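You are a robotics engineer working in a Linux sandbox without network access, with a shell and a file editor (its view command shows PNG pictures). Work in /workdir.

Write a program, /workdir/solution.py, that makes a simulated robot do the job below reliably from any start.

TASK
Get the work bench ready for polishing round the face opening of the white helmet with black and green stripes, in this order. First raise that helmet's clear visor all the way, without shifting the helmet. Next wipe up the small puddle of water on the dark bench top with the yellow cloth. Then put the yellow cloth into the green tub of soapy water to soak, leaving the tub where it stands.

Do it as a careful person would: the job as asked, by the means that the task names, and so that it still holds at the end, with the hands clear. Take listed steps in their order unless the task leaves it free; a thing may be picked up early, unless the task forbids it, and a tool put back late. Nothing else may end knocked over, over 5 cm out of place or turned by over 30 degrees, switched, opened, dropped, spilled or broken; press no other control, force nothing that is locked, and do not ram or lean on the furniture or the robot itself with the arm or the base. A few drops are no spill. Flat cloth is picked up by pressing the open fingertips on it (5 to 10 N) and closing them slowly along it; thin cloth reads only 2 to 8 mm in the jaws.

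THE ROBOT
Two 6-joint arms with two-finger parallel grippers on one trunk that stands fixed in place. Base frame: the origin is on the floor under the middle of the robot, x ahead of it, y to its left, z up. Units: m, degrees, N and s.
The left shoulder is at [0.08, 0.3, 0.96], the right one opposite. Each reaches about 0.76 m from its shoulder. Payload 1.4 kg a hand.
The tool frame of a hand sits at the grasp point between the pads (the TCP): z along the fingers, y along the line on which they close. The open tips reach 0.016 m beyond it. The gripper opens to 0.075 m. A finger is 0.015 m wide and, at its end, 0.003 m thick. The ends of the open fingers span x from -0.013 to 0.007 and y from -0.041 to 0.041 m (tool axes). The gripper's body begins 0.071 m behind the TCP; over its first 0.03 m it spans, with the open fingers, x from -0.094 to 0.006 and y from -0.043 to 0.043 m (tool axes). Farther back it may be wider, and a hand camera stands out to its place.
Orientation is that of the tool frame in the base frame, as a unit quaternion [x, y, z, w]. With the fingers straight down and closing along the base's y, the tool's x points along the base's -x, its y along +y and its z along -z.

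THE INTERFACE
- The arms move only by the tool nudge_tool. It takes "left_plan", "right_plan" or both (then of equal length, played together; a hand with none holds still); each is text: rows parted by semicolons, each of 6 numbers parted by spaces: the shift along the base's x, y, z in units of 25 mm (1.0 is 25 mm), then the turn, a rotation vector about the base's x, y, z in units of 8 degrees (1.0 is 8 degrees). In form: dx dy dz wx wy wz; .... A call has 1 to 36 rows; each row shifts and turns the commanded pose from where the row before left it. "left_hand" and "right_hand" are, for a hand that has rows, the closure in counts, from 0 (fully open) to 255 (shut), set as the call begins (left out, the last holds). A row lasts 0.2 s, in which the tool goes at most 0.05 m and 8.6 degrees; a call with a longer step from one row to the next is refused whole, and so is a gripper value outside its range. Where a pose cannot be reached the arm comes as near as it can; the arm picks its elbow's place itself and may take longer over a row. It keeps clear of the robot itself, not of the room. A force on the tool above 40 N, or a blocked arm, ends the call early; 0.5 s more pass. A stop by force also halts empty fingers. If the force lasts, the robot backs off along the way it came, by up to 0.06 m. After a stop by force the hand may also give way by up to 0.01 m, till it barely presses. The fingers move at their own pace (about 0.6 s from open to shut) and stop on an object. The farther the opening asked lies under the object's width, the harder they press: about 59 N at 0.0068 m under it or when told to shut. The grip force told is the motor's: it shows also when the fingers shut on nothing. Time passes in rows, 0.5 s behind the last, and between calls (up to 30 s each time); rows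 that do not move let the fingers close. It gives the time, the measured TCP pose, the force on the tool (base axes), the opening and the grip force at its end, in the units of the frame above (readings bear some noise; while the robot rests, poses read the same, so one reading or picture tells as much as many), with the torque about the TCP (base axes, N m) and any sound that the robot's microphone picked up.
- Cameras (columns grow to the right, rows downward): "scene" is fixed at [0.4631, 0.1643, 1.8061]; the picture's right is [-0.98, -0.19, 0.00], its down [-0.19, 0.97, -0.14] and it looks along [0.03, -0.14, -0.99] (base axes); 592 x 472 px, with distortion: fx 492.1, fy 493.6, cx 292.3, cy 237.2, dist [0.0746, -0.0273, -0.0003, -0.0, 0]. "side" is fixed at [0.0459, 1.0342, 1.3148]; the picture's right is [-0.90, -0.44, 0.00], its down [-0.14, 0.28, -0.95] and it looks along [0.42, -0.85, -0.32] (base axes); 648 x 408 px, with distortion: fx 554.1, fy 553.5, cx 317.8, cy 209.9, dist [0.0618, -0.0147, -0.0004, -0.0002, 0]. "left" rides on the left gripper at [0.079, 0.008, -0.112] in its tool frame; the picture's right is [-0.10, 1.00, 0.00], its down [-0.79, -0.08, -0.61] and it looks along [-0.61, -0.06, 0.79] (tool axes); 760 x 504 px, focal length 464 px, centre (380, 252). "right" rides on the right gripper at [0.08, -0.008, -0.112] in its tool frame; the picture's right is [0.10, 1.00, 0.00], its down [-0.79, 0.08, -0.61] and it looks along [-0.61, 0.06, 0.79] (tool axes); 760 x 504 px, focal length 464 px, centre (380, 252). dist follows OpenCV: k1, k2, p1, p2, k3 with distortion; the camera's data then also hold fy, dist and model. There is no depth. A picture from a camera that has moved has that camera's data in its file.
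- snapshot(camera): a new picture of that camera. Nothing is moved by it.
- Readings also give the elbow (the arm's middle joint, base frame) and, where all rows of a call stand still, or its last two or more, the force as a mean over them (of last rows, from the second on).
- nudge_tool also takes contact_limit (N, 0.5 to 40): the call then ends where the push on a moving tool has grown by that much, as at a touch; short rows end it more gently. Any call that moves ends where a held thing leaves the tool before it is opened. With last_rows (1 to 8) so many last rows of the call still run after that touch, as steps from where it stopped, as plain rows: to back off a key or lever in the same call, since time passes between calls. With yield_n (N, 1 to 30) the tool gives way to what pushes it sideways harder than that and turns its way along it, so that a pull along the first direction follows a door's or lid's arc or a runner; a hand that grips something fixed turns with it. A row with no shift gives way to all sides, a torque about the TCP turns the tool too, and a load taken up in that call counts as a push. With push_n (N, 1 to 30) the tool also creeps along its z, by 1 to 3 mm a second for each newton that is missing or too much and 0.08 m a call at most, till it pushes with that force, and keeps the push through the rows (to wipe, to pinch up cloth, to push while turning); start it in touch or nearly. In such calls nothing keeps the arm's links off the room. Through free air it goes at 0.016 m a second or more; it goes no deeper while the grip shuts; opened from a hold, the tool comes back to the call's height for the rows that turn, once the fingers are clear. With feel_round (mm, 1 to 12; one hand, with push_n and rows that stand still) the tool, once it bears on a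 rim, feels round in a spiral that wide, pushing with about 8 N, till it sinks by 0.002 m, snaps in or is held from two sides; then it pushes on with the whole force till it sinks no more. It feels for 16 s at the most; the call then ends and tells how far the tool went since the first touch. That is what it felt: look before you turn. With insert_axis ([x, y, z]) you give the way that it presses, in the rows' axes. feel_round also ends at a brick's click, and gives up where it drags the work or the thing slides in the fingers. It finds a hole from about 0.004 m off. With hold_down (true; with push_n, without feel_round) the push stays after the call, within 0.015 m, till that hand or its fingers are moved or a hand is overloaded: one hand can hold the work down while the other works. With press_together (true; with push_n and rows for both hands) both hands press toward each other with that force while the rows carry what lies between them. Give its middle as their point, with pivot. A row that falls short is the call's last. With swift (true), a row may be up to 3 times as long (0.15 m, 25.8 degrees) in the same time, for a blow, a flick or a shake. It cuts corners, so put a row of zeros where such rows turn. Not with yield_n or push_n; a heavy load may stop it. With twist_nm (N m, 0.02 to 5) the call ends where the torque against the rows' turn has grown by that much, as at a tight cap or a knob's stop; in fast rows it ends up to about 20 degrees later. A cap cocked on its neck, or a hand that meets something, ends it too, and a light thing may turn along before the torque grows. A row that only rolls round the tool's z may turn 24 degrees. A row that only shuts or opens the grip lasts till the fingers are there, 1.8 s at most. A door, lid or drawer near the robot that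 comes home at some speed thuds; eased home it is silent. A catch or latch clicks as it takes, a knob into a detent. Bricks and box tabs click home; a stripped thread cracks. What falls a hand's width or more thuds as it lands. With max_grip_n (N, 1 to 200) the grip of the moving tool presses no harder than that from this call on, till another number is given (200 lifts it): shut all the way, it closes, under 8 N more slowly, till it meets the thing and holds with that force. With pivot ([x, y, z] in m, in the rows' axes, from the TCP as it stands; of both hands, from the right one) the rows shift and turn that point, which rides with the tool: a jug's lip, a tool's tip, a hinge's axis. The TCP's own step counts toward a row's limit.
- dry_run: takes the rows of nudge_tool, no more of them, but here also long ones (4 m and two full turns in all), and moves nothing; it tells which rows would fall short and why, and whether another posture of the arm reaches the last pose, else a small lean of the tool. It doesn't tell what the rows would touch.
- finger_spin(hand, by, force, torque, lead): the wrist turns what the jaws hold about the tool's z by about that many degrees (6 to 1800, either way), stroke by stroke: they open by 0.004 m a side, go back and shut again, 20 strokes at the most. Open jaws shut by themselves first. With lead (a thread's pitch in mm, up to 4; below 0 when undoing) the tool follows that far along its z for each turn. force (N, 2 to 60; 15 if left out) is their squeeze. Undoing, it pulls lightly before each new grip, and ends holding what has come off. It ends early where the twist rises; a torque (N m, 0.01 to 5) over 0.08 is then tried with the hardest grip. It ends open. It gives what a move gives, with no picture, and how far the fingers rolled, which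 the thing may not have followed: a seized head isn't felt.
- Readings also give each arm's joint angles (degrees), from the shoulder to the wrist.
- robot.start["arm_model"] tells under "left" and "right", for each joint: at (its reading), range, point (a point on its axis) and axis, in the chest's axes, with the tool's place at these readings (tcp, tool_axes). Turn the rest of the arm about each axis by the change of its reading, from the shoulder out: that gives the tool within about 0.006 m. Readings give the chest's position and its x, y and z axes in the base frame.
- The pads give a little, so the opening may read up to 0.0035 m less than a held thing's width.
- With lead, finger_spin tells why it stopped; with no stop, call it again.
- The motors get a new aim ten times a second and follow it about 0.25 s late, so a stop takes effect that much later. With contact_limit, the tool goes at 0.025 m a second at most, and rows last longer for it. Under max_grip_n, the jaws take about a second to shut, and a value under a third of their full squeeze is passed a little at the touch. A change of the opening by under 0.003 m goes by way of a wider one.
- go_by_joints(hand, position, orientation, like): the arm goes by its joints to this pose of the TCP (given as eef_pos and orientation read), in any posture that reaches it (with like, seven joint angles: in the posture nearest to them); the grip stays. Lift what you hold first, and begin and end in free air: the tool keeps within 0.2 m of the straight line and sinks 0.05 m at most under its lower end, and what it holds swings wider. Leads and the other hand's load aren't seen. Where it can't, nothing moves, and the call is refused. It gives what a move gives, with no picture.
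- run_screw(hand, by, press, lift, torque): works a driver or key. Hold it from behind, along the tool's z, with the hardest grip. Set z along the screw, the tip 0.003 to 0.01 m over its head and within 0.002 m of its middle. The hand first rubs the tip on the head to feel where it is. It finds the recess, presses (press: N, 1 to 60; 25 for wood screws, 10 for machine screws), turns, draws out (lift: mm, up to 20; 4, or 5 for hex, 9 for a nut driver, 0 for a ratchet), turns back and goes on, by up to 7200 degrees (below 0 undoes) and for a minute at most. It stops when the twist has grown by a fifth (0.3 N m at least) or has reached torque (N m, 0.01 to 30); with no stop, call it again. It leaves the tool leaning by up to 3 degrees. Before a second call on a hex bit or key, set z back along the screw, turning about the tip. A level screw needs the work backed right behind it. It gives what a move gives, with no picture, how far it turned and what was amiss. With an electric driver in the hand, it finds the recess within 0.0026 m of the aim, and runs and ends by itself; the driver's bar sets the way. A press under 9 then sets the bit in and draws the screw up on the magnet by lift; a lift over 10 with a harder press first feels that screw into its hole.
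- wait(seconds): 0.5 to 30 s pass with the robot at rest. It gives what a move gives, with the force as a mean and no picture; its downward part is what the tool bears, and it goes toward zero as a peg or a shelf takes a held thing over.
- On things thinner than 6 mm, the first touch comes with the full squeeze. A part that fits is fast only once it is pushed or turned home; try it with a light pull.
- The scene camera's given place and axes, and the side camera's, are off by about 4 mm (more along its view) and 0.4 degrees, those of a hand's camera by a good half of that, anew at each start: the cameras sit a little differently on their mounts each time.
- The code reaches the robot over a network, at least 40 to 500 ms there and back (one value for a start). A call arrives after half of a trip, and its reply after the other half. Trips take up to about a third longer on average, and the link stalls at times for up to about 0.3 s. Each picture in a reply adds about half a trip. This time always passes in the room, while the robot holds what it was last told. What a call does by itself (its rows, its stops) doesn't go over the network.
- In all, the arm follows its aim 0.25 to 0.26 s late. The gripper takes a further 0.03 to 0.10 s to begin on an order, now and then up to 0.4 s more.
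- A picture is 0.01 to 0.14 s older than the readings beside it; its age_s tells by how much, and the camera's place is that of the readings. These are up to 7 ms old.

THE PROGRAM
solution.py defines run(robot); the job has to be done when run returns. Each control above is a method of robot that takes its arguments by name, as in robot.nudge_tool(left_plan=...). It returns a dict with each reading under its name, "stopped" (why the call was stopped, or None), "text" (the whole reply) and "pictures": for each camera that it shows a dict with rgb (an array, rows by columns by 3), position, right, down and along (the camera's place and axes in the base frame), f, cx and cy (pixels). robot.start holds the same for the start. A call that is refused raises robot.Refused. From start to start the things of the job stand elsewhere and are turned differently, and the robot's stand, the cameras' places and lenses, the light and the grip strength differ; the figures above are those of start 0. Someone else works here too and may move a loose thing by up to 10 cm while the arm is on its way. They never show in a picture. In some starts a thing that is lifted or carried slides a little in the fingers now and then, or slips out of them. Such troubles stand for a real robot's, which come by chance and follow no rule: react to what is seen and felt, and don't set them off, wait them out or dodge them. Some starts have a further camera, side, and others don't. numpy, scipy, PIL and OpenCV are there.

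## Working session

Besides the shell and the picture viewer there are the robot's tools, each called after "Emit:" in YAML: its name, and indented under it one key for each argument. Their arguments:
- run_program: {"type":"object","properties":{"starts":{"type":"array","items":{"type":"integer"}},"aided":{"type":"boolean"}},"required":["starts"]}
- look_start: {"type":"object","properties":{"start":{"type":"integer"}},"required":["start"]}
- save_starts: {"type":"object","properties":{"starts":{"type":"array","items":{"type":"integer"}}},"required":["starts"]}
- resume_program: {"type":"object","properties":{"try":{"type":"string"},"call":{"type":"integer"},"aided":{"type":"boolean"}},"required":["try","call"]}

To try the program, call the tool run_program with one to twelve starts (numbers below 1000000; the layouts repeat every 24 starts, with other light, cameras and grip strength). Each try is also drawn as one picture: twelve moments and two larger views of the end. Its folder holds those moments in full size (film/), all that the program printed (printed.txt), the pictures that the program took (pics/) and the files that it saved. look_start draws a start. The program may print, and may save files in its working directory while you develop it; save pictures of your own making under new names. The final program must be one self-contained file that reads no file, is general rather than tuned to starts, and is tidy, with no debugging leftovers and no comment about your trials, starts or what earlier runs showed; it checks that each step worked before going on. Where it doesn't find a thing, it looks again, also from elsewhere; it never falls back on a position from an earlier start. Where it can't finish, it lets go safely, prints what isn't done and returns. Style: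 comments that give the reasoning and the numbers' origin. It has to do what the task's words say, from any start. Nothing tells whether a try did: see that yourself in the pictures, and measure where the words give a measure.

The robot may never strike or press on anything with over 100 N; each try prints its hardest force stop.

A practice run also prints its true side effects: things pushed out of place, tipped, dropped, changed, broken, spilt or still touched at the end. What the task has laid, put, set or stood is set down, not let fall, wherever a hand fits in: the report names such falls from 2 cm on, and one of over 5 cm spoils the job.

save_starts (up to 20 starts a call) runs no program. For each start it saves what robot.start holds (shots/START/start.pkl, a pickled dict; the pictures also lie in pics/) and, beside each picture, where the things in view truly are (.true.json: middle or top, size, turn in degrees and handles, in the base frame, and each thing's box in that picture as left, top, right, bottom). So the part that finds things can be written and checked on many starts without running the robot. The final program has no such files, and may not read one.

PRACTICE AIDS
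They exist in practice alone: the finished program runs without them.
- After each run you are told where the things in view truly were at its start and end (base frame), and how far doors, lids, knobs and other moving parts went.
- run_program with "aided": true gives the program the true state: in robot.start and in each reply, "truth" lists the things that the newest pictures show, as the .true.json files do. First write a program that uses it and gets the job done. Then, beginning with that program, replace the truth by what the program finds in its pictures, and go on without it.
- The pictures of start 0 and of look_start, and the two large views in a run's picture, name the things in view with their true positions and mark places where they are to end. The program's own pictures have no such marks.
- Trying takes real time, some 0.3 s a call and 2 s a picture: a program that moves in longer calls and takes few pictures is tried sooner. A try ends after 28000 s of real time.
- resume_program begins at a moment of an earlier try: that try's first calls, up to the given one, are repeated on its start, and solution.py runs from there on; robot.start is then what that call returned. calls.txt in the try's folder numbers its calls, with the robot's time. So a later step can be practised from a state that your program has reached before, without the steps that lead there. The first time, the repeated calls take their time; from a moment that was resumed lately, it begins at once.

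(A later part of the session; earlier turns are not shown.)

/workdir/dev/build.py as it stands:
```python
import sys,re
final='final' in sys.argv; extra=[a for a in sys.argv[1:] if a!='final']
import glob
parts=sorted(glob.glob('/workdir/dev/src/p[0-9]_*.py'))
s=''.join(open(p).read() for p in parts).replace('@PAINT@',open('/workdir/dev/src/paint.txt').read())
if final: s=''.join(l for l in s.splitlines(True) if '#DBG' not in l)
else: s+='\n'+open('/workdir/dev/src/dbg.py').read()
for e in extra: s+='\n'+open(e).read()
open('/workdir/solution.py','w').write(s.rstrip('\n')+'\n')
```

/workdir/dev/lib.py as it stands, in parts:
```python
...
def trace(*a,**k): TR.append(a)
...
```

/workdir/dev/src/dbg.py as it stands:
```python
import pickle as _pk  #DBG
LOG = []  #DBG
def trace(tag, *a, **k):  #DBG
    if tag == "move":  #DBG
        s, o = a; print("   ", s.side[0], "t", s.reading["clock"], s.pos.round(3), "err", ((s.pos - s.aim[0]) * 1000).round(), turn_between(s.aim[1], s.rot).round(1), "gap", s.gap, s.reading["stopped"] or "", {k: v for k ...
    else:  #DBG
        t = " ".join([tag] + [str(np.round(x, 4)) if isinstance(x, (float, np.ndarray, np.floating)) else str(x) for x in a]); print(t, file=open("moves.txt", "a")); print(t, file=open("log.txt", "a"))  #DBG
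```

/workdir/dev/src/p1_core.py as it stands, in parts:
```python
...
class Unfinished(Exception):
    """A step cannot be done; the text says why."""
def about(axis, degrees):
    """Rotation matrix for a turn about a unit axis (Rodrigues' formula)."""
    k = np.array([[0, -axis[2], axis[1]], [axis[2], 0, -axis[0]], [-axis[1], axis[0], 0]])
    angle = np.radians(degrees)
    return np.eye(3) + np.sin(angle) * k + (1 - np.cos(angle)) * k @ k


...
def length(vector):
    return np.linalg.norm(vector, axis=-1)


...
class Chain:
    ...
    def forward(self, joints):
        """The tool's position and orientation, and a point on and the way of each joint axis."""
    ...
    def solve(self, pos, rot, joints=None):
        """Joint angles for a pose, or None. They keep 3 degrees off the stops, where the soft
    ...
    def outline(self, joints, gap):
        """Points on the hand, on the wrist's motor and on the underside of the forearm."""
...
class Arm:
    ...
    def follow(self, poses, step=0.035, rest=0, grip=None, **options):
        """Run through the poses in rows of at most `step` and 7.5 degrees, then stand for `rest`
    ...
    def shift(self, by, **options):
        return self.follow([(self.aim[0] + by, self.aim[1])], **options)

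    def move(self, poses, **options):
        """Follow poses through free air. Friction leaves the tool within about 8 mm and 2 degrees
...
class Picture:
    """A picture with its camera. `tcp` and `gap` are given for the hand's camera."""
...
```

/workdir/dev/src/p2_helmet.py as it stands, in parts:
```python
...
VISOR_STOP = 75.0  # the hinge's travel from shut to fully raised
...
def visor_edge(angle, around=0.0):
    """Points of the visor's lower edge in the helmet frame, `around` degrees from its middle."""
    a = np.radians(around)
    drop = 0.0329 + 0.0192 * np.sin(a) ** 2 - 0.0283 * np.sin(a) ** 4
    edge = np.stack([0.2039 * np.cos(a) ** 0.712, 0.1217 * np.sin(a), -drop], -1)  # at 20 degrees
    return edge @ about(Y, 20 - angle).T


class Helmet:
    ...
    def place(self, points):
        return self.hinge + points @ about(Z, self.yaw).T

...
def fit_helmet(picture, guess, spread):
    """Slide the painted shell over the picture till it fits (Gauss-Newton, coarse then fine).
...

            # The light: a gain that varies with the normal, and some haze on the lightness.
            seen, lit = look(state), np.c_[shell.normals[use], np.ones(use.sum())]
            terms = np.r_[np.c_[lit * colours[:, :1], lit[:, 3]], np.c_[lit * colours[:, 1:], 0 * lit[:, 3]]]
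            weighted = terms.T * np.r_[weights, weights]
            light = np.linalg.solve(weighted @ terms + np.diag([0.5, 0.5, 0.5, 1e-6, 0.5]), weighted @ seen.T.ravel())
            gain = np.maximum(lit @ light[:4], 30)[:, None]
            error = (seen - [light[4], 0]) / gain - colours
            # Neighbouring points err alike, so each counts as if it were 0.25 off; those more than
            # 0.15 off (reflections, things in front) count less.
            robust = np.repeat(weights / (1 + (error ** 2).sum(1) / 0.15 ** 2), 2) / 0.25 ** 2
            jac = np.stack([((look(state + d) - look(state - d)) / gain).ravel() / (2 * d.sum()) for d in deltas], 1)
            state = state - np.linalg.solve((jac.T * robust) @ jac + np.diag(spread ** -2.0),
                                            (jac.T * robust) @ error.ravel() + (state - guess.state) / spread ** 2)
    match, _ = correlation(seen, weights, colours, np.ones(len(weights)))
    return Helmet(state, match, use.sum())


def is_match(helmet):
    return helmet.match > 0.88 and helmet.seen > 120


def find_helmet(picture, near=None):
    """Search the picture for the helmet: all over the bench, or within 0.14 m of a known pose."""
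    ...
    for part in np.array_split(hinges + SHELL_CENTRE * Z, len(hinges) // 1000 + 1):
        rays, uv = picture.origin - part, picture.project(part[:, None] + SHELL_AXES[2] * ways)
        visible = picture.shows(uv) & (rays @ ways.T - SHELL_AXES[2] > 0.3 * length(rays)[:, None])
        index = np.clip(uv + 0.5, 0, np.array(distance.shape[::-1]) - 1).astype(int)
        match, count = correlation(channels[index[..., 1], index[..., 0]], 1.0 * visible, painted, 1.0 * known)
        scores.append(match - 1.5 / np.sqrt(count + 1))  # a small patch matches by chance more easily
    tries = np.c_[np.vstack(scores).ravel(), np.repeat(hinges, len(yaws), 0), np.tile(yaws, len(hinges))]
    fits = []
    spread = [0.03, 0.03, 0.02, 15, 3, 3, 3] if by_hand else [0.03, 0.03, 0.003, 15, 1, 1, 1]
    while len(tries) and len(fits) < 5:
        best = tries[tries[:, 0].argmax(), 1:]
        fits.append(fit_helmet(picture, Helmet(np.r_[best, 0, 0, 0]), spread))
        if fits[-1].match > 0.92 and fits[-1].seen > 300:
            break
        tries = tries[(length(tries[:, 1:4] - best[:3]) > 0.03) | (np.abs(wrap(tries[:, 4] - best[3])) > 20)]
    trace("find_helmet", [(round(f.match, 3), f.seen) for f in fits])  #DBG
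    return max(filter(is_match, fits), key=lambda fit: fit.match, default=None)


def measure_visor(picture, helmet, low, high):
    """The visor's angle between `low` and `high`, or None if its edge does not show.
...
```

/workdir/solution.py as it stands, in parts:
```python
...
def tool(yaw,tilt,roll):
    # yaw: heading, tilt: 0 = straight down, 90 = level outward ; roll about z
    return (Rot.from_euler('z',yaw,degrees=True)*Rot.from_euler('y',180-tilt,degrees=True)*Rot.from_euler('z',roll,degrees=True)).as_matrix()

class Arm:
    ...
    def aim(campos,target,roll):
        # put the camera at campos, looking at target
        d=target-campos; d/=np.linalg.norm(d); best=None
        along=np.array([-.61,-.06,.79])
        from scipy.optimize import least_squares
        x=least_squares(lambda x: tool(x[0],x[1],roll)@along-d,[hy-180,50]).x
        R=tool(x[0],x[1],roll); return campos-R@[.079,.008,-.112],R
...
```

```bash
cd /workdir/dev; python - <<'E'
f='src/p2_helmet.py'; s=open(f).read()
s=s.replace("each counts as if it were 0.25 off","each counts as if it were 0.15 off").replace("""so each counts as if it were 0.15 off; those more than
            # 0.15 off (reflections, things in front) count less.""","""so each counts as if it were 0.15 off; those that
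            # are further off (reflections, things in front) count less.""").replace("0.15 ** 2), 2) / 0.25 ** 2","0.15 ** 2), 2) / 0.15 ** 2")
s=s.replace("helmet.match > 0.88 and","helmet.match > 0.86 and")
open(f,'w').write(s)
E
cat > src/p4_job.py <<'E'
# ---------------------------------------------------------------------------------- the job

SHUT, OPEN = 255, 0  # gripper counts
FINGERTIP = 0.016  # beyond the TCP


def box_distance(points, middle, half, radius=0.0):
    """Signed distance to a box with rounded corners, in any number of dimensions."""
    outside = np.abs(points - middle) - half + radius
    return length(np.maximum(outside, 0)) + np.minimum(outside.max(-1), 0) - radius


class Job:
    def __init__(self, robot):
        self.robot, self.arm, self.other = robot, Arm(robot, "left"), Arm(robot, "right")
        self.fixed_cameras = [name for name in ("scene", "side") if name in robot.start["pictures"]]
        self.helmet = self.visor = self.tub = None

    # ------------------------------------------------------------------ looking

    def picture(self, camera="left"):
        reply = self.robot.snapshot(camera=camera)
        self.reply = reply; trace("picture", camera, [(t["now"], t["pivot"]) for t in reply.get("truth", []) if t["name"] == "white helmet visor"])  #DBG
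        data = reply["pictures"][camera]
        return Picture(data, self.arm.pos, self.arm.gap) if camera == "left" else Picture(data)

    def views(self):
        """Pictures from the fixed cameras, then from one raised pose of the hand after another.
        Each of these poses also uncovers other parts of the bench to the fixed cameras."""
        for camera in self.fixed_cameras:
            yield self.picture(camera)
        for heading, tilt, roll in ((10, 25, 0), (-35, 25, 0), (50, 25, 0), (20, 45, -100), (-30, 45, 100),
                                    (60, 45, -100), (10, 45, 100)):
            pos = self.arm.chain.points[0] * [1, 1, 0] + about(Z, heading) @ [0.27, 0, 0.93 + 0.003 * tilt]
            if self.travel(pos, tool(heading, tilt, roll), must=False):
                yield self.picture()
                yield self.picture("scene")

    def search(self, finder, name):
        for picture in self.views():
            found = finder(picture)
            if found is not None:
                return found
        raise Unfinished(f"{name} is not to be seen")

    # ------------------------------------------------------------------ getting about

    def clearance(self, joints, gap=0.0, helmet=True):
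        """How far the hand and the forearm stay from the robot's beam, the tub and the helmet."""
        points = self.arm.chain.outline(joints, gap)
        # The beam that carries both arms and the mast on it, sized from the scene pictures.
        gaps = [box_distance(points, [0.043, 0, 0.833], [0.123, 0.425, 0.035]),
                length(points[:, :2] - [-0.04, 0]) - 0.03]
        if self.tub is not None:
            gaps.append(self.tub.distance(points))
        if helmet and self.helmet is not None:
            # A ball round the hinge holds the shell, and a second one the visor at any angle.
            gaps.append(length(points - self.helmet.hinge) - 0.15)
            gaps.append(length(points - self.helmet.place(0.42 * visor_edge((self.visor or 20) + 12))) - 0.135)
        return min(gap.min() for gap in gaps)

    def solve_all(self, poses):
        """Joint angles for poses that follow each other, or None if one is out of reach."""
        solved = [self.arm.joints]
        for pos, rot in poses:
            solved.append(self.arm.chain.solve(pos, rot, solved[-1]))
            if solved[-1] is None:
                return None
        return solved[1:]

    def travel(self, pos, rot, must=True, **options):
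        """Swing to a pose by the joints, in an arc that is as high as it needs to be. Low things
        that are not modelled (cup, sponge) are passed over by keeping the height of the lower end."""
        arm, goal = self.arm, self.arm.chain.solve(pos, rot, self.arm.joints)
        if goal is not None:
            parts = np.linspace(0, 1, int(np.abs(goal - arm.joints).max() / 6) + 3)[:, None]
            room = min(0.03, self.clearance(arm.joints, arm.gap) - 0.004, self.clearance(goal, arm.gap) - 0.004)
            for arc in range(0, 41, 8):
                way = arm.joints + parts * (goal - arm.joints) - arc * np.sin(np.pi * parts) ** 0.7 * np.eye(6)[1]
                poses = [arm.chain.forward(joints)[:2] for joints in way[1:-1]] + [(pos, rot)]
                if (min(p[2] for p, _ in poses) > min(arm.pos[2], pos[2]) - 0.01
                        and all(self.clearance(joints, arm.gap) > room for joints in way[1:-1])):
                    trace("travel", pos, arc)  #DBG
                    arm.move(poses, **options)
                    return True
        if must:
            raise Unfinished(f"there is no free way to {pos.round(2)}")
        return False

    def get_ready(self):
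        """Lift both hands over the things on the bench, and fold the right arm away to its side."""
        for arm in (self.other, self.arm):
            heading = arm.chain.heading(arm.pos)
            arm.move([(arm.pos + 0.09 * Z, tool(heading, 20, 0))])
        shoulder = self.other.chain.points[0] * [1, 1, 0]
        self.other.move([(shoulder + about(Z, heading) @ [0.22, 0, 1.0], tool(heading, 25, 0))
                         for heading in (0, -20, -40, -60)])

    # ------------------------------------------------------------------ the visor

    def under_edge(self, angle, rot, depth, below):
        """The TCP's place with the fingertips `depth` behind the visor's edge, counted along the
        fingers, and with their upper side `below` under it."""
        along, across = self.finger_axes(rot)
        thickness = 0.004 + 0.3 * max(depth, 0)  # the shut fingers widen like this from their tips
        return self.helmet.place(visor_edge(angle)) + (depth - FINGERTIP) * along - (thickness + below) * across

    def finger_axes(self, rot):
        """The true way of the fingers, and the upward way at right angles to it."""
        along = self.helmet.skew.T @ rot[:, 2]
        return along, (Z - along[2] * along) / np.sqrt(1 - along[2] ** 2)

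    def plan_hook(self, angle):
        """The hand's orientation as a function of the visor's angle, and a pose to look from.

        The shut fingers lie on their side, so that their thin edge goes under the visor, and point
        at the face opening as level as the arm allows. They turn a little to the side, which brings
        the helmet into the view of the camera beside them.
        """
        for tilt, aside, roll in itertools.product((72, 66, 60), (12, 24, 0), (-90, 90)):
            def hook(at, heading=self.helmet.yaw + 180 + aside * np.sign(roll), tilt=tilt, roll=roll):
                return tool(heading, tilt + 10 * at / VISOR_STOP - 3, roll)

            lookout = self.helmet.place(np.array([0.34, 0.0003 * roll, 0.08])), hook(angle)
            way = self.solve_all([lookout] + [(self.under_edge(at, hook(at), depth, below), hook(at))
                                              for at, depth, below in ((angle, -0.04, 0.012), (angle, 0.045, 0.012),
                                                                       (VISOR_STOP, 0.015, -0.03))])
            if way is not None and min(self.clearance(joints, helmet=False) for joints in way) > 0.015:
                trace("hook", tilt, aside, roll)  #DBG
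                return hook, lookout
        raise Unfinished("the visor's edge is out of reach")

    def look_at_helmet(self, low, high, first=False):
        """Renew the helmet's pose from the hand's picture; returns the visor's angle or None."""
        picture = self.picture()
        # At first the hand's errors (0.01 m, 5 degrees) are unknown; later they change but little.
        spread = [0.012] * 3 + [1, 5, 5, 5] if first else [0.005] * 3 + [0.7, 1.2, 1.2, 1.2]
        helmet = fit_helmet(picture, self.helmet, spread)
        if not is_match(helmet):
            helmet = find_helmet(picture, self.helmet)
        if helmet is None:
            return None
        self.helmet = helmet
        trace("  helmet", helmet.state, helmet.match, helmet.seen)  #DBG
        return measure_visor(picture, helmet, low, high)

    def hook_visor(self):
        """Bring the fingertips under the visor's edge. Returns the hand's orientation function."""
        for _ in range(4):
            hook, lookout = self.plan_hook(self.visor or 20)
            self.travel(*lookout, grip=SHUT)
            self.visor = self.look_at_helmet(-2, VISOR_STOP + 3, first=True)
            # Come up to the edge till it is found where it was expected: the helmet may be moved.
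            for _ in range(3):
                if self.visor is None:
                    break
                hook, _ = self.plan_hook(self.visor)
                rot, edge = hook(self.visor), self.helmet.place(visor_edge(self.visor))
                self.arm.move([(self.under_edge(self.visor, rot, -0.04, 0.022), rot)])
                self.visor = self.look_at_helmet(-2, VISOR_STOP + 3)
                if self.visor is not None and length(self.helmet.place(visor_edge(self.visor)) - edge) < 0.012:
                    depth = self.hook_depth(self.visor) + 0.01  # taking up the load draws it out again
                    self.arm.shift(self.under_edge(self.visor, rot, depth, 0.01) - self.arm.pos, step=0.015)
                    return hook
            self.arm.move([lookout])
            self.helmet = self.search(find_helmet, "the white helmet")
        raise Unfinished("the visor's edge is not to be seen")

    @staticmethod
    def hook_depth(angle):
        """The fingers slide out as the visor rises. Friction then offsets the slope of their wedge,
        so that they lift the edge and do not shove the helmet, which slides at about 3 N."""
        return np.interp(angle, [20, VISOR_STOP], [0.03, 0.014])

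    def lift_visor(self, hook):
        """Lead the edge along its arc, looking after each step, till the visor stops following."""
        arm, began, idle = self.arm, self.visor, 0
        # The soft wrist gives about 0.02 m before the hinge's friction is overcome.
        arm.shift(0.026 * Z, step=0.01)
        for _ in range(24):
            angle = self.look_at_helmet(self.visor - 3, min(self.visor + 16, VISOR_STOP + 3))
            if angle is None:
                return
            idle, self.visor = (idle + 1 if angle < self.visor + 0.4 else 0), angle
            along, _ = self.finger_axes(arm.rot)
            edge = self.helmet.place(visor_edge(angle))
            depth = (arm.pos - edge) @ along + FINGERTIP
            trace("lift", angle, "depth", depth, "under", (edge - arm.pos) @ _, "lag", arm.aim[0] - arm.pos, idle)  #DBG
            if depth < 0.002 or idle >= (2 if angle > VISOR_STOP - 2 else 5):
                return
            if angle < began + 1 or idle:
                step = 0.006 * Z
            else:
                # The last steps are short, so that the stop is met with under 1 N more.
                goal = angle + np.clip(VISOR_STOP - 1.5 - angle, 1.5, 9)
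                step = (self.helmet.place(visor_edge(goal)) - edge
                        + np.clip(self.hook_depth(goal) - depth, -0.006, 0) * along)
            if not arm.follow([(arm.aim[0] + step, hook(angle))], step=0.01):
                return

    def unhook(self):
        """Unload the wrist, sink clear of the edge and draw the fingers out."""
        arm = self.arm
        along, across = self.finger_axes(arm.rot)
        free = arm.pos - 0.006 * across - 0.002 * along
        arm.follow([(free, arm.aim[1])], step=0.01)
        arm.move([(free - 0.07 * along - 0.01 * across, arm.aim[1])], step=0.02)

    def raise_visor(self):
        self.helmet = self.search(find_helmet, "the white helmet")
        trace("helmet", self.helmet.state)  #DBG
        for _ in range(3):
            self.lift_visor(self.hook_visor())
            self.unhook()
            self.visor = self.look_at_helmet(self.visor - 8, VISOR_STOP + 3)
            trace("visor after", self.visor)  #DBG
            if self.visor is not None and self.visor > VISOR_STOP - 1.5:
                return
        raise Unfinished("the visor does not go all the way up")


E
cat > x1.py <<'E'
def run(robot):
    np.set_printoptions(suppress=True,linewidth=160)
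    job=Job(robot); job.get_ready(); job.raise_visor()
E
python build.py x1.py; python -c "import ast;ast.parse(open('../solution.py').read())"
```

```text
(no output)
```

Emit:
run_program:
  starts: [1,12,3]
  aided: true

```text
start 1: the program ran to its end; ended at 45 s after 38 calls; force stops 0; side effects: none; picture: runs/009_start1/film.png
truly, at the start (base frame, m): white helmet visor middle [0.48, 0.642, 0.887], turned to 19.8 degrees (shut 0.0, open 75.0); yellow polishing cloth middle [0.191, 0.535, 0.753]; green tub middle [0.305, 0.107, 0.814], turned 94.0 degrees; paper cup middle [0.317, 0.74, 0.781], turned -23.0 degrees; grey helmet visor middle [0.103, 0.8, 0.86], turned to -0.0 degrees (shut 0.0, open 75.0); chin strap ring middle [0.181, 0.811, 0.755], turned -45.0 degrees; tissue scrap middle [0.305, 0.789, 0.754]; orange applicator sponge middle [0.427, 0.509, 0.762]; grey helmet middle [0.042, 0.86, 0.879], turned 45.0 degrees; grey work mat middle [0.508, 0.731, 0.751]; red helmet chin strap middle [0.211, 0.962, 0.761]; white helmet right chin strap middle [0.542, 0.753, 0.768]; white helmet middle [0.56, 0.716, 0.881], turned -47.0 degrees; white helmet right vent slider middle [0.554, 0.792, 0.996], slid to -0.0 (shut 0.0, open 0.009); red helmet visor middle [0.268, 1.044, 0.935], turned to 39.6 degrees (shut 0.0, open 75.0)
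truly, at the end (base frame, m): white helmet visor middle [0.521, 0.68, 0.971], turned to 75.0 degrees (shut 0.0, open 75.0); yellow polishing cloth middle [0.191, 0.535, 0.753]; green tub middle [0.305, 0.107, 0.814], turned 94.0 degrees; white helmet right vent slider middle [0.555, 0.792, 0.996], slid to 0.0 (shut 0.0, open 0.009); white helmet middle [0.56, 0.716, 0.881], turned -48.0 degrees; orange applicator sponge middle [0.427, 0.509, 0.762]; white helmet left vent slider middle [0.635, 0.703, 0.996], slid to 0.0 (shut 0.0, open 0.009); paper cup middle [0.317, 0.74, 0.781], turned -23.0 degrees; grey work mat middle [0.508, 0.731, 0.751]; white helmet right chin strap middle [0.542, 0.753, 0.768]; white helmet left chin strap middle [0.595, 0.694, 0.768]; spray button middle [0.716, 0.634, 0.896], slid to -0.0 (shut 0.0, open 0.005); yellow glue pack middle [0.724, 0.451, 0.881], turned -43.0 degrees; small white spray bottle middle [0.716, 0.634, 0.818], turned -45.0 degrees; cotton swab middle [0.697, 0.496, 0.789], turned -47.0 degrees; cork sanding block middle [0.685, 0.501, 0.772], turned -42.0 degrees
truly, parts that move: white helmet visor turns from 0 (shut) to 75 (open) degrees: 19.8 at the start, 19.8 to 75 on the way, 75 at the end; grey helmet visor turns from 0 (shut) to 75 (open) degrees: -0 at the start, -0 to -0 on the way, -0 at the end; white helmet right vent slider slides from 0 (shut) to 9 (open) mm: -0 at the start, -0 to -0 on the way, 0 at the end; red helmet visor turns from 0 (shut) to 75 (open) degrees: 39.6 at the start, 39.6 to 39.6 on the way, 39.6 at the end; white helmet left vent slider slides from 0 (shut) to 9 (open) mm: -0 at the start, -0 to -0 on the way, 0 at the end; spray button slides from 0 (shut) to 5 (open) mm: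 -0 at the start, -0 to -0 on the way, -0 at the end

start 12: the program crashed; ended at 60 s after 60 calls; force stops 0; side effects: helmet white visor was not taken as far as it goes; picture: runs/009_start12/film.png
truly, at the start (base frame, m): white helmet visor middle [0.794, 0.065, 0.887], turned to 19.8 degrees (shut 0.0, open 75.0); yellow polishing cloth middle [0.513, 0.193, 0.753]; green tub middle [0.468, -0.183, 0.814], turned -146.0 degrees; grey helmet visor middle [0.638, 0.443, 0.86], turned to -0.0 degrees (shut 0.0, open 75.0); grey helmet middle [0.638, 0.529, 0.879], turned 0.0 degrees; grey buffing cloth middle [0.717, -0.254, 0.759]; chin strap ring middle [0.701, 0.395, 0.755], turned -90.0 degrees; paper cup middle [0.747, 0.249, 0.781], turned -68.0 degrees; tissue scrap middle [0.774, 0.292, 0.754]; orange applicator sponge middle [0.662, 0.008, 0.762]; yellow glue pack middle [0.831, -0.242, 0.881], turned -88.0 degrees
truly, at the end (base frame, m): white helmet visor middle [0.794, 0.065, 0.889], turned to 20.7 degrees (shut 0.0, open 75.0); yellow polishing cloth middle [0.513, 0.193, 0.753]; green tub middle [0.468, -0.183, 0.814], turned -146.0 degrees; orange applicator sponge middle [0.662, 0.008, 0.762]; paper cup middle [0.747, 0.249, 0.781], turned -68.0 degrees; grey work mat middle [0.876, 0.108, 0.751]; white helmet right chin strap middle [0.915, 0.099, 0.768]; white helmet left chin strap middle [0.912, 0.02, 0.768]; white helmet middle [0.902, 0.06, 0.881], turned -93.0 degrees; chin strap ring middle [0.701, 0.395, 0.755], turned -90.0 degrees; cork sanding block middle [0.839, -0.18, 0.772], turned -87.0 degrees; cotton swab middle [0.843, -0.192, 0.789], turned -92.0 degrees; white helmet right vent slider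 middle [0.952, 0.118, 0.996], slid to -0.0 (shut 0.0, open 0.009); grey helmet visor middle [0.638, 0.443, 0.86], turned to -0.0 degrees (shut 0.0, open 75.0); grey buffing cloth middle [0.717, -0.254, 0.759]; white helmet left vent slider middle [0.947, -0.002, 0.996], slid to -0.0 (shut 0.0, open 0.009)
truly, parts that move: white helmet visor turns from 0 (shut) to 75 (open) degrees: 19.8 at the start, 19.8 to 20.8 on the way, 20.7 at the end; grey helmet visor turns from 0 (shut) to 75 (open) degrees: -0 at the start, -0 to -0 on the way, -0 at the end; white helmet right vent slider slides from 0 (shut) to 9 (open) mm: -0 at the start, -0 to -0 on the way, -0 at the end; white helmet left vent slider slides from 0 (shut) to 9 (open) mm: -0 at the start, -0 to -0 on the way, -0 at the end; spray button slides from 0 (shut) to 5 (open) mm: -0 at the start, -0 to -0 on the way, -0 at the end
Traceback (most recent call last):
  File "solution.py", line 736, in run
    job=Job(robot); job.get_ready(); job.raise_visor()
                                     ~~~~~~~~~~~~~~~^^
  File "solution.py", line 722, in raise_visor
    raise Unfinished("the visor does not go all the way up")
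<run_path>.Unfinished: the visor does not go all the way up

start 3: the program ran to its end; ended at 47 s after 43 calls; force stops 0; side effects: none; picture: runs/009_start3/film.png
truly, at the start (base frame, m): white helmet visor middle [0.794, 0.115, 0.887], turned to 19.8 degrees (shut 0.0, open 75.0); yellow polishing cloth middle [0.513, 0.243, 0.753]; green tub middle [0.439, -0.077, 0.814], turned -173.0 degrees; grey helmet visor middle [0.638, 0.493, 0.86], turned to -0.0 degrees (shut 0.0, open 75.0); grey buffing cloth middle [0.717, -0.204, 0.759]; chin strap ring middle [0.701, 0.445, 0.755], turned -90.0 degrees; paper cup middle [0.747, 0.299, 0.781], turned -68.0 degrees; orange applicator sponge middle [0.662, 0.058, 0.762]; grey helmet middle [0.638, 0.579, 0.879], turned 0.0 degrees; grey helmet right vent slider middle [0.584, 0.681, 0.957], slid to -0.0 (shut 0.0, open 0.009); black and yellow helmet middle [0.478, -0.459, 0.483], turned 180.0 degrees; yellow glue pack middle [0.831, -0.192, 0.881], turned -88.0 degrees; black and yellow helmet visor middle [0.478, -0.365, 0.453], turned to -0.0 degrees (shut 0.0, open 75.0)
truly, at the end (base frame, m): white helmet visor middle [0.851, 0.111, 0.971], turned to 75.0 degrees (shut 0.0, open 75.0); yellow polishing cloth middle [0.513, 0.243, 0.753]; green tub middle [0.439, -0.077, 0.814], turned -173.0 degrees; orange applicator sponge middle [0.662, 0.058, 0.762]; white helmet middle [0.904, 0.109, 0.881], turned -92.0 degrees; paper cup middle [0.747, 0.299, 0.781], turned -68.0 degrees; grey work mat middle [0.876, 0.158, 0.751]; white helmet right chin strap middle [0.916, 0.148, 0.768]; white helmet left chin strap middle [0.913, 0.07, 0.768]; spray button middle [0.954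, -0.058, 0.896], slid to -0.0 (shut 0.0, open 0.005); yellow glue pack middle [0.831, -0.192, 0.881], turned -88.0 degrees; cork sanding block middle [0.839, -0.13, 0.772], turned -87.0 degrees; small white spray bottle middle [0.954, -0.058, 0.818], turned -90.0 degrees; grey helmet visor middle [0.638, 0.493, 0.86], turned to -0.0 degrees (shut 0.0, open 75.0); brown compound tub lid middle [0.873, -0.187, 0.86], turned -90.0 degrees; paper towel middle [0.909, -0.167, 0.865]
truly, parts that move: white helmet visor turns from 0 (shut) to 75 (open) degrees: 19.8 at the start, 19.8 to 75 on the way, 75 at the end; grey helmet visor turns from 0 (shut) to 75 (open) degrees: -0 at the start, -0 to -0 on the way, -0 at the end; grey helmet right vent slider slides from 0 (shut) to 9 (open) mm: -0 at the start, -0 to -0 on the way, -0 at the end; black and yellow helmet visor turns from 0 (shut) to 75 (open) degrees: -0 at the start, -0 to -0 on the way, -0 at the end; spray button slides from 0 (shut) to 5 (open) mm: -0 at the start, -0 to -0 on the way, -0 at the end; white helmet left vent slider slides from 0 (shut) to 9 (open) mm: -0 at the start, -0 to -0 on the way, -0 at the end
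```

```bash
cd /workdir; grep -v "^  helmet\|^    [lr] t" runs/009_start3/log.txt | cut -c1-150 | paste - - - | cut -c1-260| head -30; echo; head -70 runs/009_start12/moves.txt | cut -c1-200
```

```text
picture scene [(19.8, [0.902, 0.11, 0.876])]	find_helmet [(np.float64(0.941), np.int64(1309))]	helmet [  0.9015   0.103    0.8739 177.2397   0.       0.       0.    ]
hook 72 12 -90	travel [0.5632 0.1463 0.9539] 8	picture left [(19.8, [0.902, 0.11, 0.876])]
find_helmet [(np.float64(0.911), np.int64(430)), (np.float64(0.911), np.int64(429)), (np.float64(0.909), np.int64(425)), (np.float64(0.912), np.int64(	  visor 20.2 0.6001 0.1015 0.3649	hook 72 12 -90
picture left [(19.8, [0.902, 0.11, 0.876])]	  visor 20.0 0.6653 0.0604 0.1887	picture left [(19.8, [0.902, 0.11, 0.876])]
  visor 19.7 0.561 0.0622 0.1215	lift 19.7 depth 0.0366 under 0.0146 lag [ 0.0019 -0.0007  0.0116] 1	picture left [(19.8, [0.902, 0.11, 0.876])]
  visor 19.7 0.5742 0.0599 0.0988	lift 19.7 depth 0.035 under 0.0146 lag [ 0.0032 -0.0006  0.0164] 2	picture left [(19.8, [0.902, 0.11, 0.876])]
  visor 19.7 0.5901 0.0604 0.0891	lift 19.7 depth 0.0331 under 0.014 lag [ 0.005  -0.0012  0.0212] 3	picture left [(19.9, [0.902, 0.11, 0.876])]
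  visor 19.8 0.6027 0.0575 0.1037	lift 19.8 depth 0.0319 under 0.0132 lag [ 0.0062 -0.0016  0.0258] 4	picture left [(20.3, [0.902, 0.11, 0.876])]
  visor 20.2 0.6096 0.059 0.1009	lift 20.2 depth 0.0315 under 0.0135 lag [ 0.0071 -0.0015  0.0303] 0	picture left [(21.2, [0.902, 0.11, 0.876])]
  visor 21.1 0.6103 0.0618 0.1039	lift 21.1 depth 0.031 under 0.0134 lag [ 0.0083 -0.0016  0.0327] 0	picture left [(30.3, [0.902, 0.11, 0.876])]
  visor 30.2 0.5838 0.0951 0.1703	lift 30.2 depth 0.0292 under 0.0133 lag [ 0.0063 -0.0017  0.0332] 0	picture left [(40.1, [0.902, 0.11, 0.876])]
  visor 39.8 0.5559 0.1005 0.2275	lift 39.8 depth 0.0239 under 0.0121 lag [ 0.0044 -0.0019  0.0295] 0	picture left [(46.5, [0.902, 0.11, 0.876])]
  visor 46.3 0.609 0.097 0.3952	lift 46.3 depth 0.0222 under 0.0127 lag [ 0.0069 -0.0025  0.0381] 0	picture left [(56.5, [0.902, 0.11, 0.876])]
  visor 56.5 0.5908 0.0867 0.215	lift 56.5 depth 0.0198 under 0.0135 lag [ 0.0043 -0.0016  0.0365] 0	picture left [(68.9, [0.902, 0.11, 0.876])]
  visor 69.2 0.6162 0.0801 0.1524	lift 69.2 depth 0.0077 under 0.0103 lag [0.0044 0.0002 0.022 ] 0	picture left [(74.1, [0.902, 0.11, 0.876])]
  visor 74.7 0.6316 0.0981 0.135	lift 74.7 depth 0.0046 under 0.0104 lag [0.004  0.001  0.0191] 0	picture left [(75.0, [0.902, 0.11, 0.876])]
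  visor 75.8 0.5588 0.1291 0.1182	lift 75.8 depth 0.004 under 0.0101 lag [0.005  0.001  0.0196] 0	picture left [(75.0, [0.904, 0.109, 0.877])]
  visor 75.8 0.537 0.1418 0.1185	lift 75.8 depth 0.0047 under 0.0103 lag [0.0053 0.0024 0.0218] 1	picture left [(75.0, [0.904, 0.109, 0.877])]
  visor 75.8 0.5666 0.1367 0.1121	lift 75.8 depth 0.0043 under 0.0107 lag [0.0058 0.0024 0.0268] 2	picture left [(75.0, [0.904, 0.109, 0.876])]
  visor 76.0 0.4409 0.1444 0.1778	visor after 76.0	

    r t 1.4 [ 0.4   -0.299  0.973] err [ 2.  1. -1.] [-0.2  0.5  0.2] gap 0.0752   
    l t 2.5 [0.397 0.303 0.975] err [ 0.  1. -1.] [0.1 0.3 0. ] gap 0.075   
    r t 5.7 [ 0.172 -0.492  1.001] err [ 2. -2.  1.] [-0.5 -0.1  0.6] gap 0.0752   
picture scene [(19.8, [0.902, 0.06, 0.876])]
find_helmet [(np.float64(0.944), np.int64(1309))]
helmet [  0.8986   0.0543   0.8695 178.0076   0.       0.       0.    ]
hook 72 12 -90
travel [0.5597 0.0931 0.9495] 8
    l t 10.7 [0.562 0.094 0.954] err [2. 1. 4.] [ 0.3 -0.6  0. ] gap 0.0001  {'left_hand': 255} 
picture left [(19.8, [0.902, 0.06, 0.876])]
  helmet [  0.9115   0.0553   0.8701 177.8928   2.6113   0.9526   1.5472] 0.9158 435
  visor 20.4 0.5612 0.1167 0.4488
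hook 72 12 -90
    l t 13.2 [0.646 0.077 0.832] err [-3. -3.  2.] [0.1 0.1 0.2] gap 0.0001   
picture left [(19.8, [0.902, 0.06, 0.876])]
  helmet [  0.9109   0.0559   0.8674 177.8821   2.4024   0.452    1.6176] 0.938 316
  visor 20.0 0.6525 0.0663 0.2251
    l t 15.8 [0.724 0.06  0.808] err [-1. -1.  8.] [-0.2 -0.7  0.2] gap 0.0001   
    l t 16.9 [0.723 0.061 0.816] err [ -2.  -1. -11.] [0.3 0.7 0.1] gap 0.0001   
picture left [(19.8, [0.902, 0.06, 0.876])]
  helmet [  0.9106   0.0546   0.8682 177.997    2.3216   0.3369   1.7155] 0.9501 167
  visor 19.9 0.6096 0.0621 0.1362
lift 19.9 depth 0.0371 under 0.0134 lag [0.002  0.0008 0.011 ] 1
    l t 18.3 [0.722 0.062 0.816] err [ -3.   1. -16.] [0.4 1.1 0.2] gap 0.0001   
picture left [(19.8, [0.902, 0.06, 0.876])]
  helmet [  0.9102   0.0547   0.8684 178.0737   2.239    0.2551   1.9319] 0.9494 167
  visor 20.0 0.6109 0.0631 0.1452
lift 20.0 depth 0.0363 under 0.0132 lag [ 0.0029 -0.0006  0.0161] 2
    l t 19.5 [0.721 0.062 0.817] err [ -5.   1. -22.] [0.6 2.  0.2] gap 0.0001   
picture left [(19.8, [0.902, 0.06, 0.876])]
  helmet [  0.9104   0.0545   0.8682 178.1433   2.1979   0.2115   2.095 ] 0.9484 168
  visor 20.0 0.6222 0.0634 0.1499
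lift 20.0 depth 0.0345 under 0.0129 lag [ 0.0046 -0.0006  0.0216] 3
    l t 20.7 [0.719 0.063 0.818] err [ -6.   2. -26.] [0.8 2.8 0.2] gap 0.0001   
picture left [(19.9, [0.902, 0.06, 0.876])]
  helmet [  0.9104   0.0544   0.8685 178.1925   2.1595   0.1727   2.2439] 0.9496 172
  visor 20.1 0.6375 0.0633 0.1595
lift 20.1 depth 0.0329 under 0.0127 lag [ 0.006  -0.0016  0.0265] 4
    l t 22.0 [0.718 0.063 0.82 ] err [ -7.   1. -30.] [1.1 3.4 0.1] gap 0.0001   
picture left [(20.1, [0.902, 0.06, 0.876])]
  helmet [  0.9106   0.0541   0.8688 178.2474   2.0768   0.166    2.3427] 0.9502 174
  visor 20.3 0.6318 0.0654 0.1611
lift 20.3 depth 0.0315 under 0.0118 lag [ 0.0072 -0.0011  0.0303] 5
    l t 23.8 [0.716 0.064 0.822] err [ 2. -0.  7.] [ 0.1 -0.1  0.2] gap 0.0001   
    l t 25.1 [0.647 0.085 0.822] err [ -2.   0. -10.] [0.3 0.8 0.2] gap 0.0001   
    l t 25.9 [0.648 0.084 0.832] err [ 0. -1.  1.] [-0. -0. -0.] gap 0.0001   
picture left [(20.1, [0.902, 0.06, 0.876])]
  helmet [  0.9108   0.0545   0.8673 178.1763   2.2383   0.0761   2.2467] 0.9377 308
  visor 20.4 0.6093 0.0562 0.2326
visor after 20.4
hook 72 12 -90
travel [0.5718 0.0923 0.9473] 0
    l t 28.7 [0.576 0.094 0.956] err [4. 1. 9.] [-0.1 -1.2 -0.7] gap 0.0001  {'left_hand': 255} 
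    l t 29.5 [0.571 0.093 0.948] err [-1.  0.  1.] [-0.1  0.2  0.2] gap 0.0001  {'left_hand': 255} 
picture left [(20.1, [0.902, 0.06, 0.876])]
  helmet [  0.912    0.0556   0.8697 178.0526   2.6535   0.7639   1.5108] 0.9085 426
  visor 20.5 0.5478 0.1015 0.3952
hook 72 12 -90
    l t 31.9 [0.644 0.077 0.833] err [-5. -2.  3.] [-0.1  0.7  0.6] gap 0.0001   
picture left [(20.1, [0.902, 0.06, 0.876])]
  helmet [  0.9114   0.0563   0.867  177.9916   2.3898   0.2451   1.4851] 0.938 316
  visor 20.3 0.6493 0.0691 0.2135
    l t 34.5 [0.723 0.059 0.808] err [-4. -3.  8.] [-0.5 -0.2  0.8] gap 0.0001   
    l t 35.8 [0.722 0.059 0.817] err [-5. -3. -9.] [-0.4  0.7  0.7] gap 0.0001   
picture left [(20.1, [0.902, 0.06, 0.876])]
  helmet [  0.9112   0.0552   0.868  178.1412   2.3021   0.0467   1.6834] 0.9467 177
  visor 20.3 0.6025 0.062 0.1365
lift 20.3 depth 0.0359 under 0.0133 lag [0.0051 0.0026 0.0085] 1
    l t 37.2 [0.72  0.06  0.818] err [ -6.  -2. -14.] [-0.1  1.5  0.8] gap 0.0001   
picture left [(20.1, [0.902, 0.06, 0.876])]
```

```bash
cd /workdir; grep "^lift\|^visor" runs/009_start1/log.txt | cut -c1-150; grep "^  helmet" runs/009_start3/log.txt | cut -c1-150; cd dev; python - <<'E'
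f='src/p4_job.py'; s=open(f).read()
a=s.index('    def look_at_helmet'); b=s.index('    def hook_visor')
s=s[:a]+'''    def look_at_helmet(self, low=-2, high=VISOR_STOP + 3, afresh=False):
        """Renew the helmet's pose from the hand's picture; returns the visor's angle or None."""
        picture = self.picture()
        # From one picture to the next the hand's errors change by a few mm and about a degree.
        helmet = None if afresh else fit_helmet(picture, self.helmet, [0.005] * 3 + [0.7, 1.2, 1.2, 1.2])
        if helmet is None or not is_match(helmet):
            helmet = find_helmet(picture, self.helmet)
        if helmet is None:
            return None
        self.helmet = helmet
        trace("  helmet", helmet.state, helmet.match, helmet.seen)  #DBG
        return measure_visor(picture, helmet, low, min(high, VISOR_STOP + 3))

'''+s[b:]
s=s.replace("self.look_at_helmet(-2, VISOR_STOP + 3, first=True)","self.look_at_helmet(afresh=True)").replace("self.look_at_helmet(-2, VISOR_STOP + 3)","self.look_at_helmet()").replace("self.look_at_helmet(self.visor - 8, VISOR_STOP + 3)","self.look_at_helmet(self.visor - 8)")
s=s.replace("[0.03, 0.014]","[0.032, 0.02]")
a=s.index('    def lift_visor'); b=s.index('    def unhook')
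s=s[:a]+'''    def lift_visor(self, hook):
        """Lead the edge along its arc, looking after each step, till the visor stops following."""
        arm, began, idle = self.arm, self.visor, 0
        # The soft wrist gives 0.02 to 0.035 m before the hinge's friction is overcome.
        arm.shift(0.036 * Z, step=0.01)
        for _ in range(30):
            angle = self.look_at_helmet(self.visor - 3, self.visor + 14)
            if angle is None:
                return
            idle, self.visor = (idle + 1 if angle < self.visor + 0.4 else 0), angle
            along, _ = self.finger_axes(arm.rot)
            edge = self.helmet.place(visor_edge(angle))
            depth = (arm.pos - edge) @ along + FINGERTIP
            trace("lift", angle, "depth", depth, "under", (edge - arm.pos) @ _, "lag", arm.aim[0] - arm.pos, idle)  #DBG
            # The angle reads within 0.7 degrees, so the stop is known by the visor's standing still.
            at_stop = idle >= 1 and angle > VISOR_STOP - 0.3 or idle >= 2 and angle > VISOR_STOP - 2
            if at_stop or depth < 0.002 or length(arm.aim[0] - arm.pos) > 0.06:
                return
            if angle < began + 1 or idle:
                step = 0.006 * Z
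            else:
                # The last steps are short, so that the stop is met with under 1 N more.
                goal = angle + np.clip((VISOR_STOP - angle) / 2.2, 1.3, 7)
                step = (self.helmet.place(visor_edge(goal)) - edge
                        + np.clip(self.hook_depth(goal) - depth, -0.005, 0) * along)
            if not arm.follow([(arm.aim[0] + step, hook(angle))], step=0.01):
                return

'''+s[b:]
open(f,'w').write(s)
f='src/p2_helmet.py'; s=open(f).read()
s=s.replace("[0.03, 0.03, 0.02, 15, 3, 3, 3]","[0.03, 0.03, 0.025, 15, 5, 5, 3]").replace("fits[-1].match > 0.92 and","fits[-1].match > 0.9 and")
open(f,'w').write(s)
E
python build.py x1.py
```

```text
lift 19.9 depth 0.0338 under 0.0108 lag [0.001  0.0016 0.0071] 1
lift 19.9 depth 0.0307 under 0.0096 lag [0.0022 0.003  0.0108] 2
lift 20.3 depth 0.0285 under 0.0093 lag [0.0032 0.0043 0.0144] 0
lift 21.2 depth 0.0278 under 0.0094 lag [0.0035 0.0048 0.0171] 0
lift 29.8 depth 0.0262 under 0.0095 lag [0.0045 0.004  0.0184] 0
lift 38.2 depth 0.024 under 0.0096 lag [0.0047 0.0055 0.0203] 0
lift 46.8 depth 0.0217 under 0.0104 lag [0.0042 0.0058 0.0223] 0
lift 56.5 depth 0.0178 under 0.0115 lag [0.0034 0.0066 0.0209] 0
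lift 66.8 depth 0.0167 under 0.0128 lag [0.0014 0.0064 0.0194] 0
lift 74.7 depth 0.0113 under 0.012 lag [0.002  0.0059 0.0151] 0
lift 75.4 depth 0.0108 under 0.0124 lag [0.0031 0.0076 0.0167] 0
lift 75.4 depth 0.011 under 0.0125 lag [0.005  0.01   0.0205] 1
lift 75.4 depth 0.0116 under 0.0122 lag [0.0038 0.0091 0.0249] 2
visor after 75.6
  helmet [  0.9126   0.1211   0.8659 180.7379  -2.8241   3.5329  -1.1901] 0.9116 434
  helmet [  0.9108   0.1196   0.8644 180.7479  -3.3703   3.1199  -1.6323] 0.9365 290
  helmet [  0.9113   0.119    0.8667 180.7069  -3.3559   3.0597  -1.8406] 0.9342 171
  helmet [  0.9118   0.119    0.8676 180.6494  -3.3378   3.0149  -1.9435] 0.9349 172
  helmet [  0.9119   0.1194   0.8678 180.6011  -3.3407   2.9759  -1.9781] 0.9358 180
  helmet [  0.9119   0.1198   0.8679 180.5696  -3.3659   2.9429  -1.9993] 0.9365 180
  helmet [  0.912    0.1199   0.8682 180.5381  -3.3662   2.8734  -2.0411] 0.9364 180
  helmet [  0.912    0.1201   0.8684 180.4845  -3.336    2.8154  -2.1931] 0.9344 193
  helmet [  0.9118   0.1203   0.8682 180.5333  -3.3036   3.0708  -1.8915] 0.9343 284
  helmet [  0.913    0.1213   0.8684 180.5906  -3.0177   3.4425  -1.5697] 0.9054 275
  helmet [  0.913    0.1217   0.869  180.6125  -2.9016   3.2435  -1.368 ] 0.8829 282
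  helmet [  0.9136   0.1218   0.8675 180.6899  -2.7722   3.3318  -1.147 ] 0.8997 310
  helmet [  0.9132   0.1224   0.8664 180.6142  -2.608    3.2433  -1.2623] 0.9314 363
  helmet [  0.9135   0.1221   0.8659 180.6036  -2.4331   3.0535  -1.3423] 0.9373 384
  helmet [  0.914    0.1218   0.8661 180.6441  -2.2907   3.0445  -1.3081] 0.9379 385
  helmet [  0.9171   0.121    0.8678 180.7682  -2.2994   3.3259  -1.0915] 0.938 391
  helmet [  0.9171   0.1209   0.869  180.8111  -2.2494   3.3599  -0.9923] 0.9378 395
  helmet [  0.9156   0.1189   0.8661 180.7947  -2.3835   3.2283  -1.479 ] 0.935 382
```

Emit:
run_program:
  starts: [12,18]
  aided: true

```text
start 12: the program ran to its end; ended at 39 s after 41 calls; force stops 0; side effects: none; picture: runs/010_start12/film.png
truly, at the start (base frame, m): white helmet visor middle [0.794, 0.065, 0.887], turned to 19.8 degrees (shut 0.0, open 75.0); yellow polishing cloth middle [0.513, 0.193, 0.753]; green tub middle [0.468, -0.183, 0.814], turned -146.0 degrees; grey helmet visor middle [0.638, 0.443, 0.86], turned to -0.0 degrees (shut 0.0, open 75.0); grey helmet middle [0.638, 0.529, 0.879], turned 0.0 degrees; grey buffing cloth middle [0.717, -0.254, 0.759]; chin strap ring middle [0.701, 0.395, 0.755], turned -90.0 degrees; paper cup middle [0.747, 0.249, 0.781], turned -68.0 degrees; tissue scrap middle [0.774, 0.292, 0.754]; orange applicator sponge middle [0.662, 0.008, 0.762]; yellow glue pack middle [0.831, -0.242, 0.881], turned -88.0 degrees
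truly, at the end (base frame, m): white helmet visor middle [0.851, 0.062, 0.971], turned to 75.0 degrees (shut 0.0, open 75.0); yellow polishing cloth middle [0.513, 0.193, 0.753]; green tub middle [0.468, -0.183, 0.814], turned -146.0 degrees; orange applicator sponge middle [0.662, 0.008, 0.762]; white helmet middle [0.904, 0.059, 0.881], turned -92.0 degrees; white helmet right vent slider middle [0.953, 0.117, 0.996], slid to -0.0 (shut 0.0, open 0.009); white helmet left vent slider middle [0.948, -0.002, 0.996], slid to -0.0 (shut 0.0, open 0.009); paper cup middle [0.747, 0.249, 0.781], turned -68.0 degrees; grey work mat middle [0.876, 0.108, 0.751]; white helmet right chin strap middle [0.916, 0.099, 0.768]; white helmet left chin strap middle [0.912, 0.02, 0.768]; spray button middle [0.954, -0.108, 0.896], slid to -0.0 (shut 0.0, open 0.005); yellow glue pack middle [0.831, -0.242, 0.881], turned -88.0 degrees; small white spray bottle middle [0.954, -0.108, 0.818], turned -90.0 degrees; cork sanding block middle [0.839, -0.18, 0.772], turned -87.0 degrees; cotton swab middle [0.843, -0.192, 0.789], turned -92.0 degrees
truly, parts that move: white helmet visor turns from 0 (shut) to 75 (open) degrees: 19.8 at the start, 19.8 to 75 on the way, 75 at the end; grey helmet visor turns from 0 (shut) to 75 (open) degrees: -0 at the start, -0 to -0 on the way, -0 at the end; white helmet right vent slider slides from 0 (shut) to 9 (open) mm: -0 at the start, -0 to -0 on the way, -0 at the end; white helmet left vent slider slides from 0 (shut) to 9 (open) mm: -0 at the start, -0 to -0 on the way, -0 at the end; spray button slides from 0 (shut) to 5 (open) mm: -0 at the start, -0 to -0 on the way, -0 at the end

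start 18: the program ran to its end; ended at 57 s after 40 calls; force stops 0; side effects: none; picture: runs/010_start18/film.png
truly, at the start (base frame, m): white helmet visor middle [0.515, 0.678, 0.887], turned to 19.8 degrees (shut 0.0, open 75.0); yellow polishing cloth middle [0.227, 0.57, 0.753]; green tub middle [0.448, 0.25, 0.814], turned 82.0 degrees; grey helmet visor middle [0.138, 0.835, 0.86], turned to -0.0 degrees (shut 0.0, open 75.0); paper cup middle [0.353, 0.775, 0.781], turned -23.0 degrees; tissue scrap middle [0.341, 0.824, 0.754]; orange applicator sponge middle [0.462, 0.544, 0.762]; grey helmet middle [0.077, 0.896, 0.879], turned 45.0 degrees; grey work mat middle [0.543, 0.766, 0.751]; white helmet middle [0.596, 0.751, 0.881], turned -47.0 degrees
truly, at the end (base frame, m): white helmet visor middle [0.559, 0.718, 0.971], turned to 75.0 degrees (shut 0.0, open 75.0); yellow polishing cloth middle [0.227, 0.57, 0.753]; green tub middle [0.448, 0.25, 0.814], turned 82.0 degrees; orange applicator sponge middle [0.462, 0.544, 0.762]; white helmet middle [0.598, 0.754, 0.881], turned -48.0 degrees; white helmet right vent slider middle [0.593, 0.83, 0.996], slid to -0.0 (shut 0.0, open 0.009); paper cup middle [0.353, 0.775, 0.781], turned -23.0 degrees; grey work mat middle [0.543, 0.766, 0.751]; white helmet right chin strap middle [0.579, 0.789, 0.768]; white helmet left chin strap middle [0.632, 0.731, 0.768]; yellow glue pack middle [0.759, 0.487, 0.881], turned -43.0 degrees; small white spray bottle middle [0.751, 0.669, 0.818], turned -45.0 degrees; cork sanding block middle [0.72, 0.536, 0.772], turned -42.0 degrees; cotton swab middle [0.732, 0.531, 0.789], turned -47.0 degrees; brown compound tub lid middle [0.785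, 0.52, 0.86], turned -45.0 degrees; paper towel middle [0.796, 0.56, 0.865]
truly, parts that move: white helmet visor turns from 0 (shut) to 75 (open) degrees: 19.8 at the start, 19.8 to 75 on the way, 75 at the end; grey helmet visor turns from 0 (shut) to 75 (open) degrees: -0 at the start, -0 to -0 on the way, -0 at the end; white helmet left vent slider slides from 0 (shut) to 9 (open) mm: -0 at the start, -0 to -0 on the way, -0 at the end; white helmet right vent slider slides from 0 (shut) to 9 (open) mm: -0 at the start, -0 to -0 on the way, -0 at the end
```

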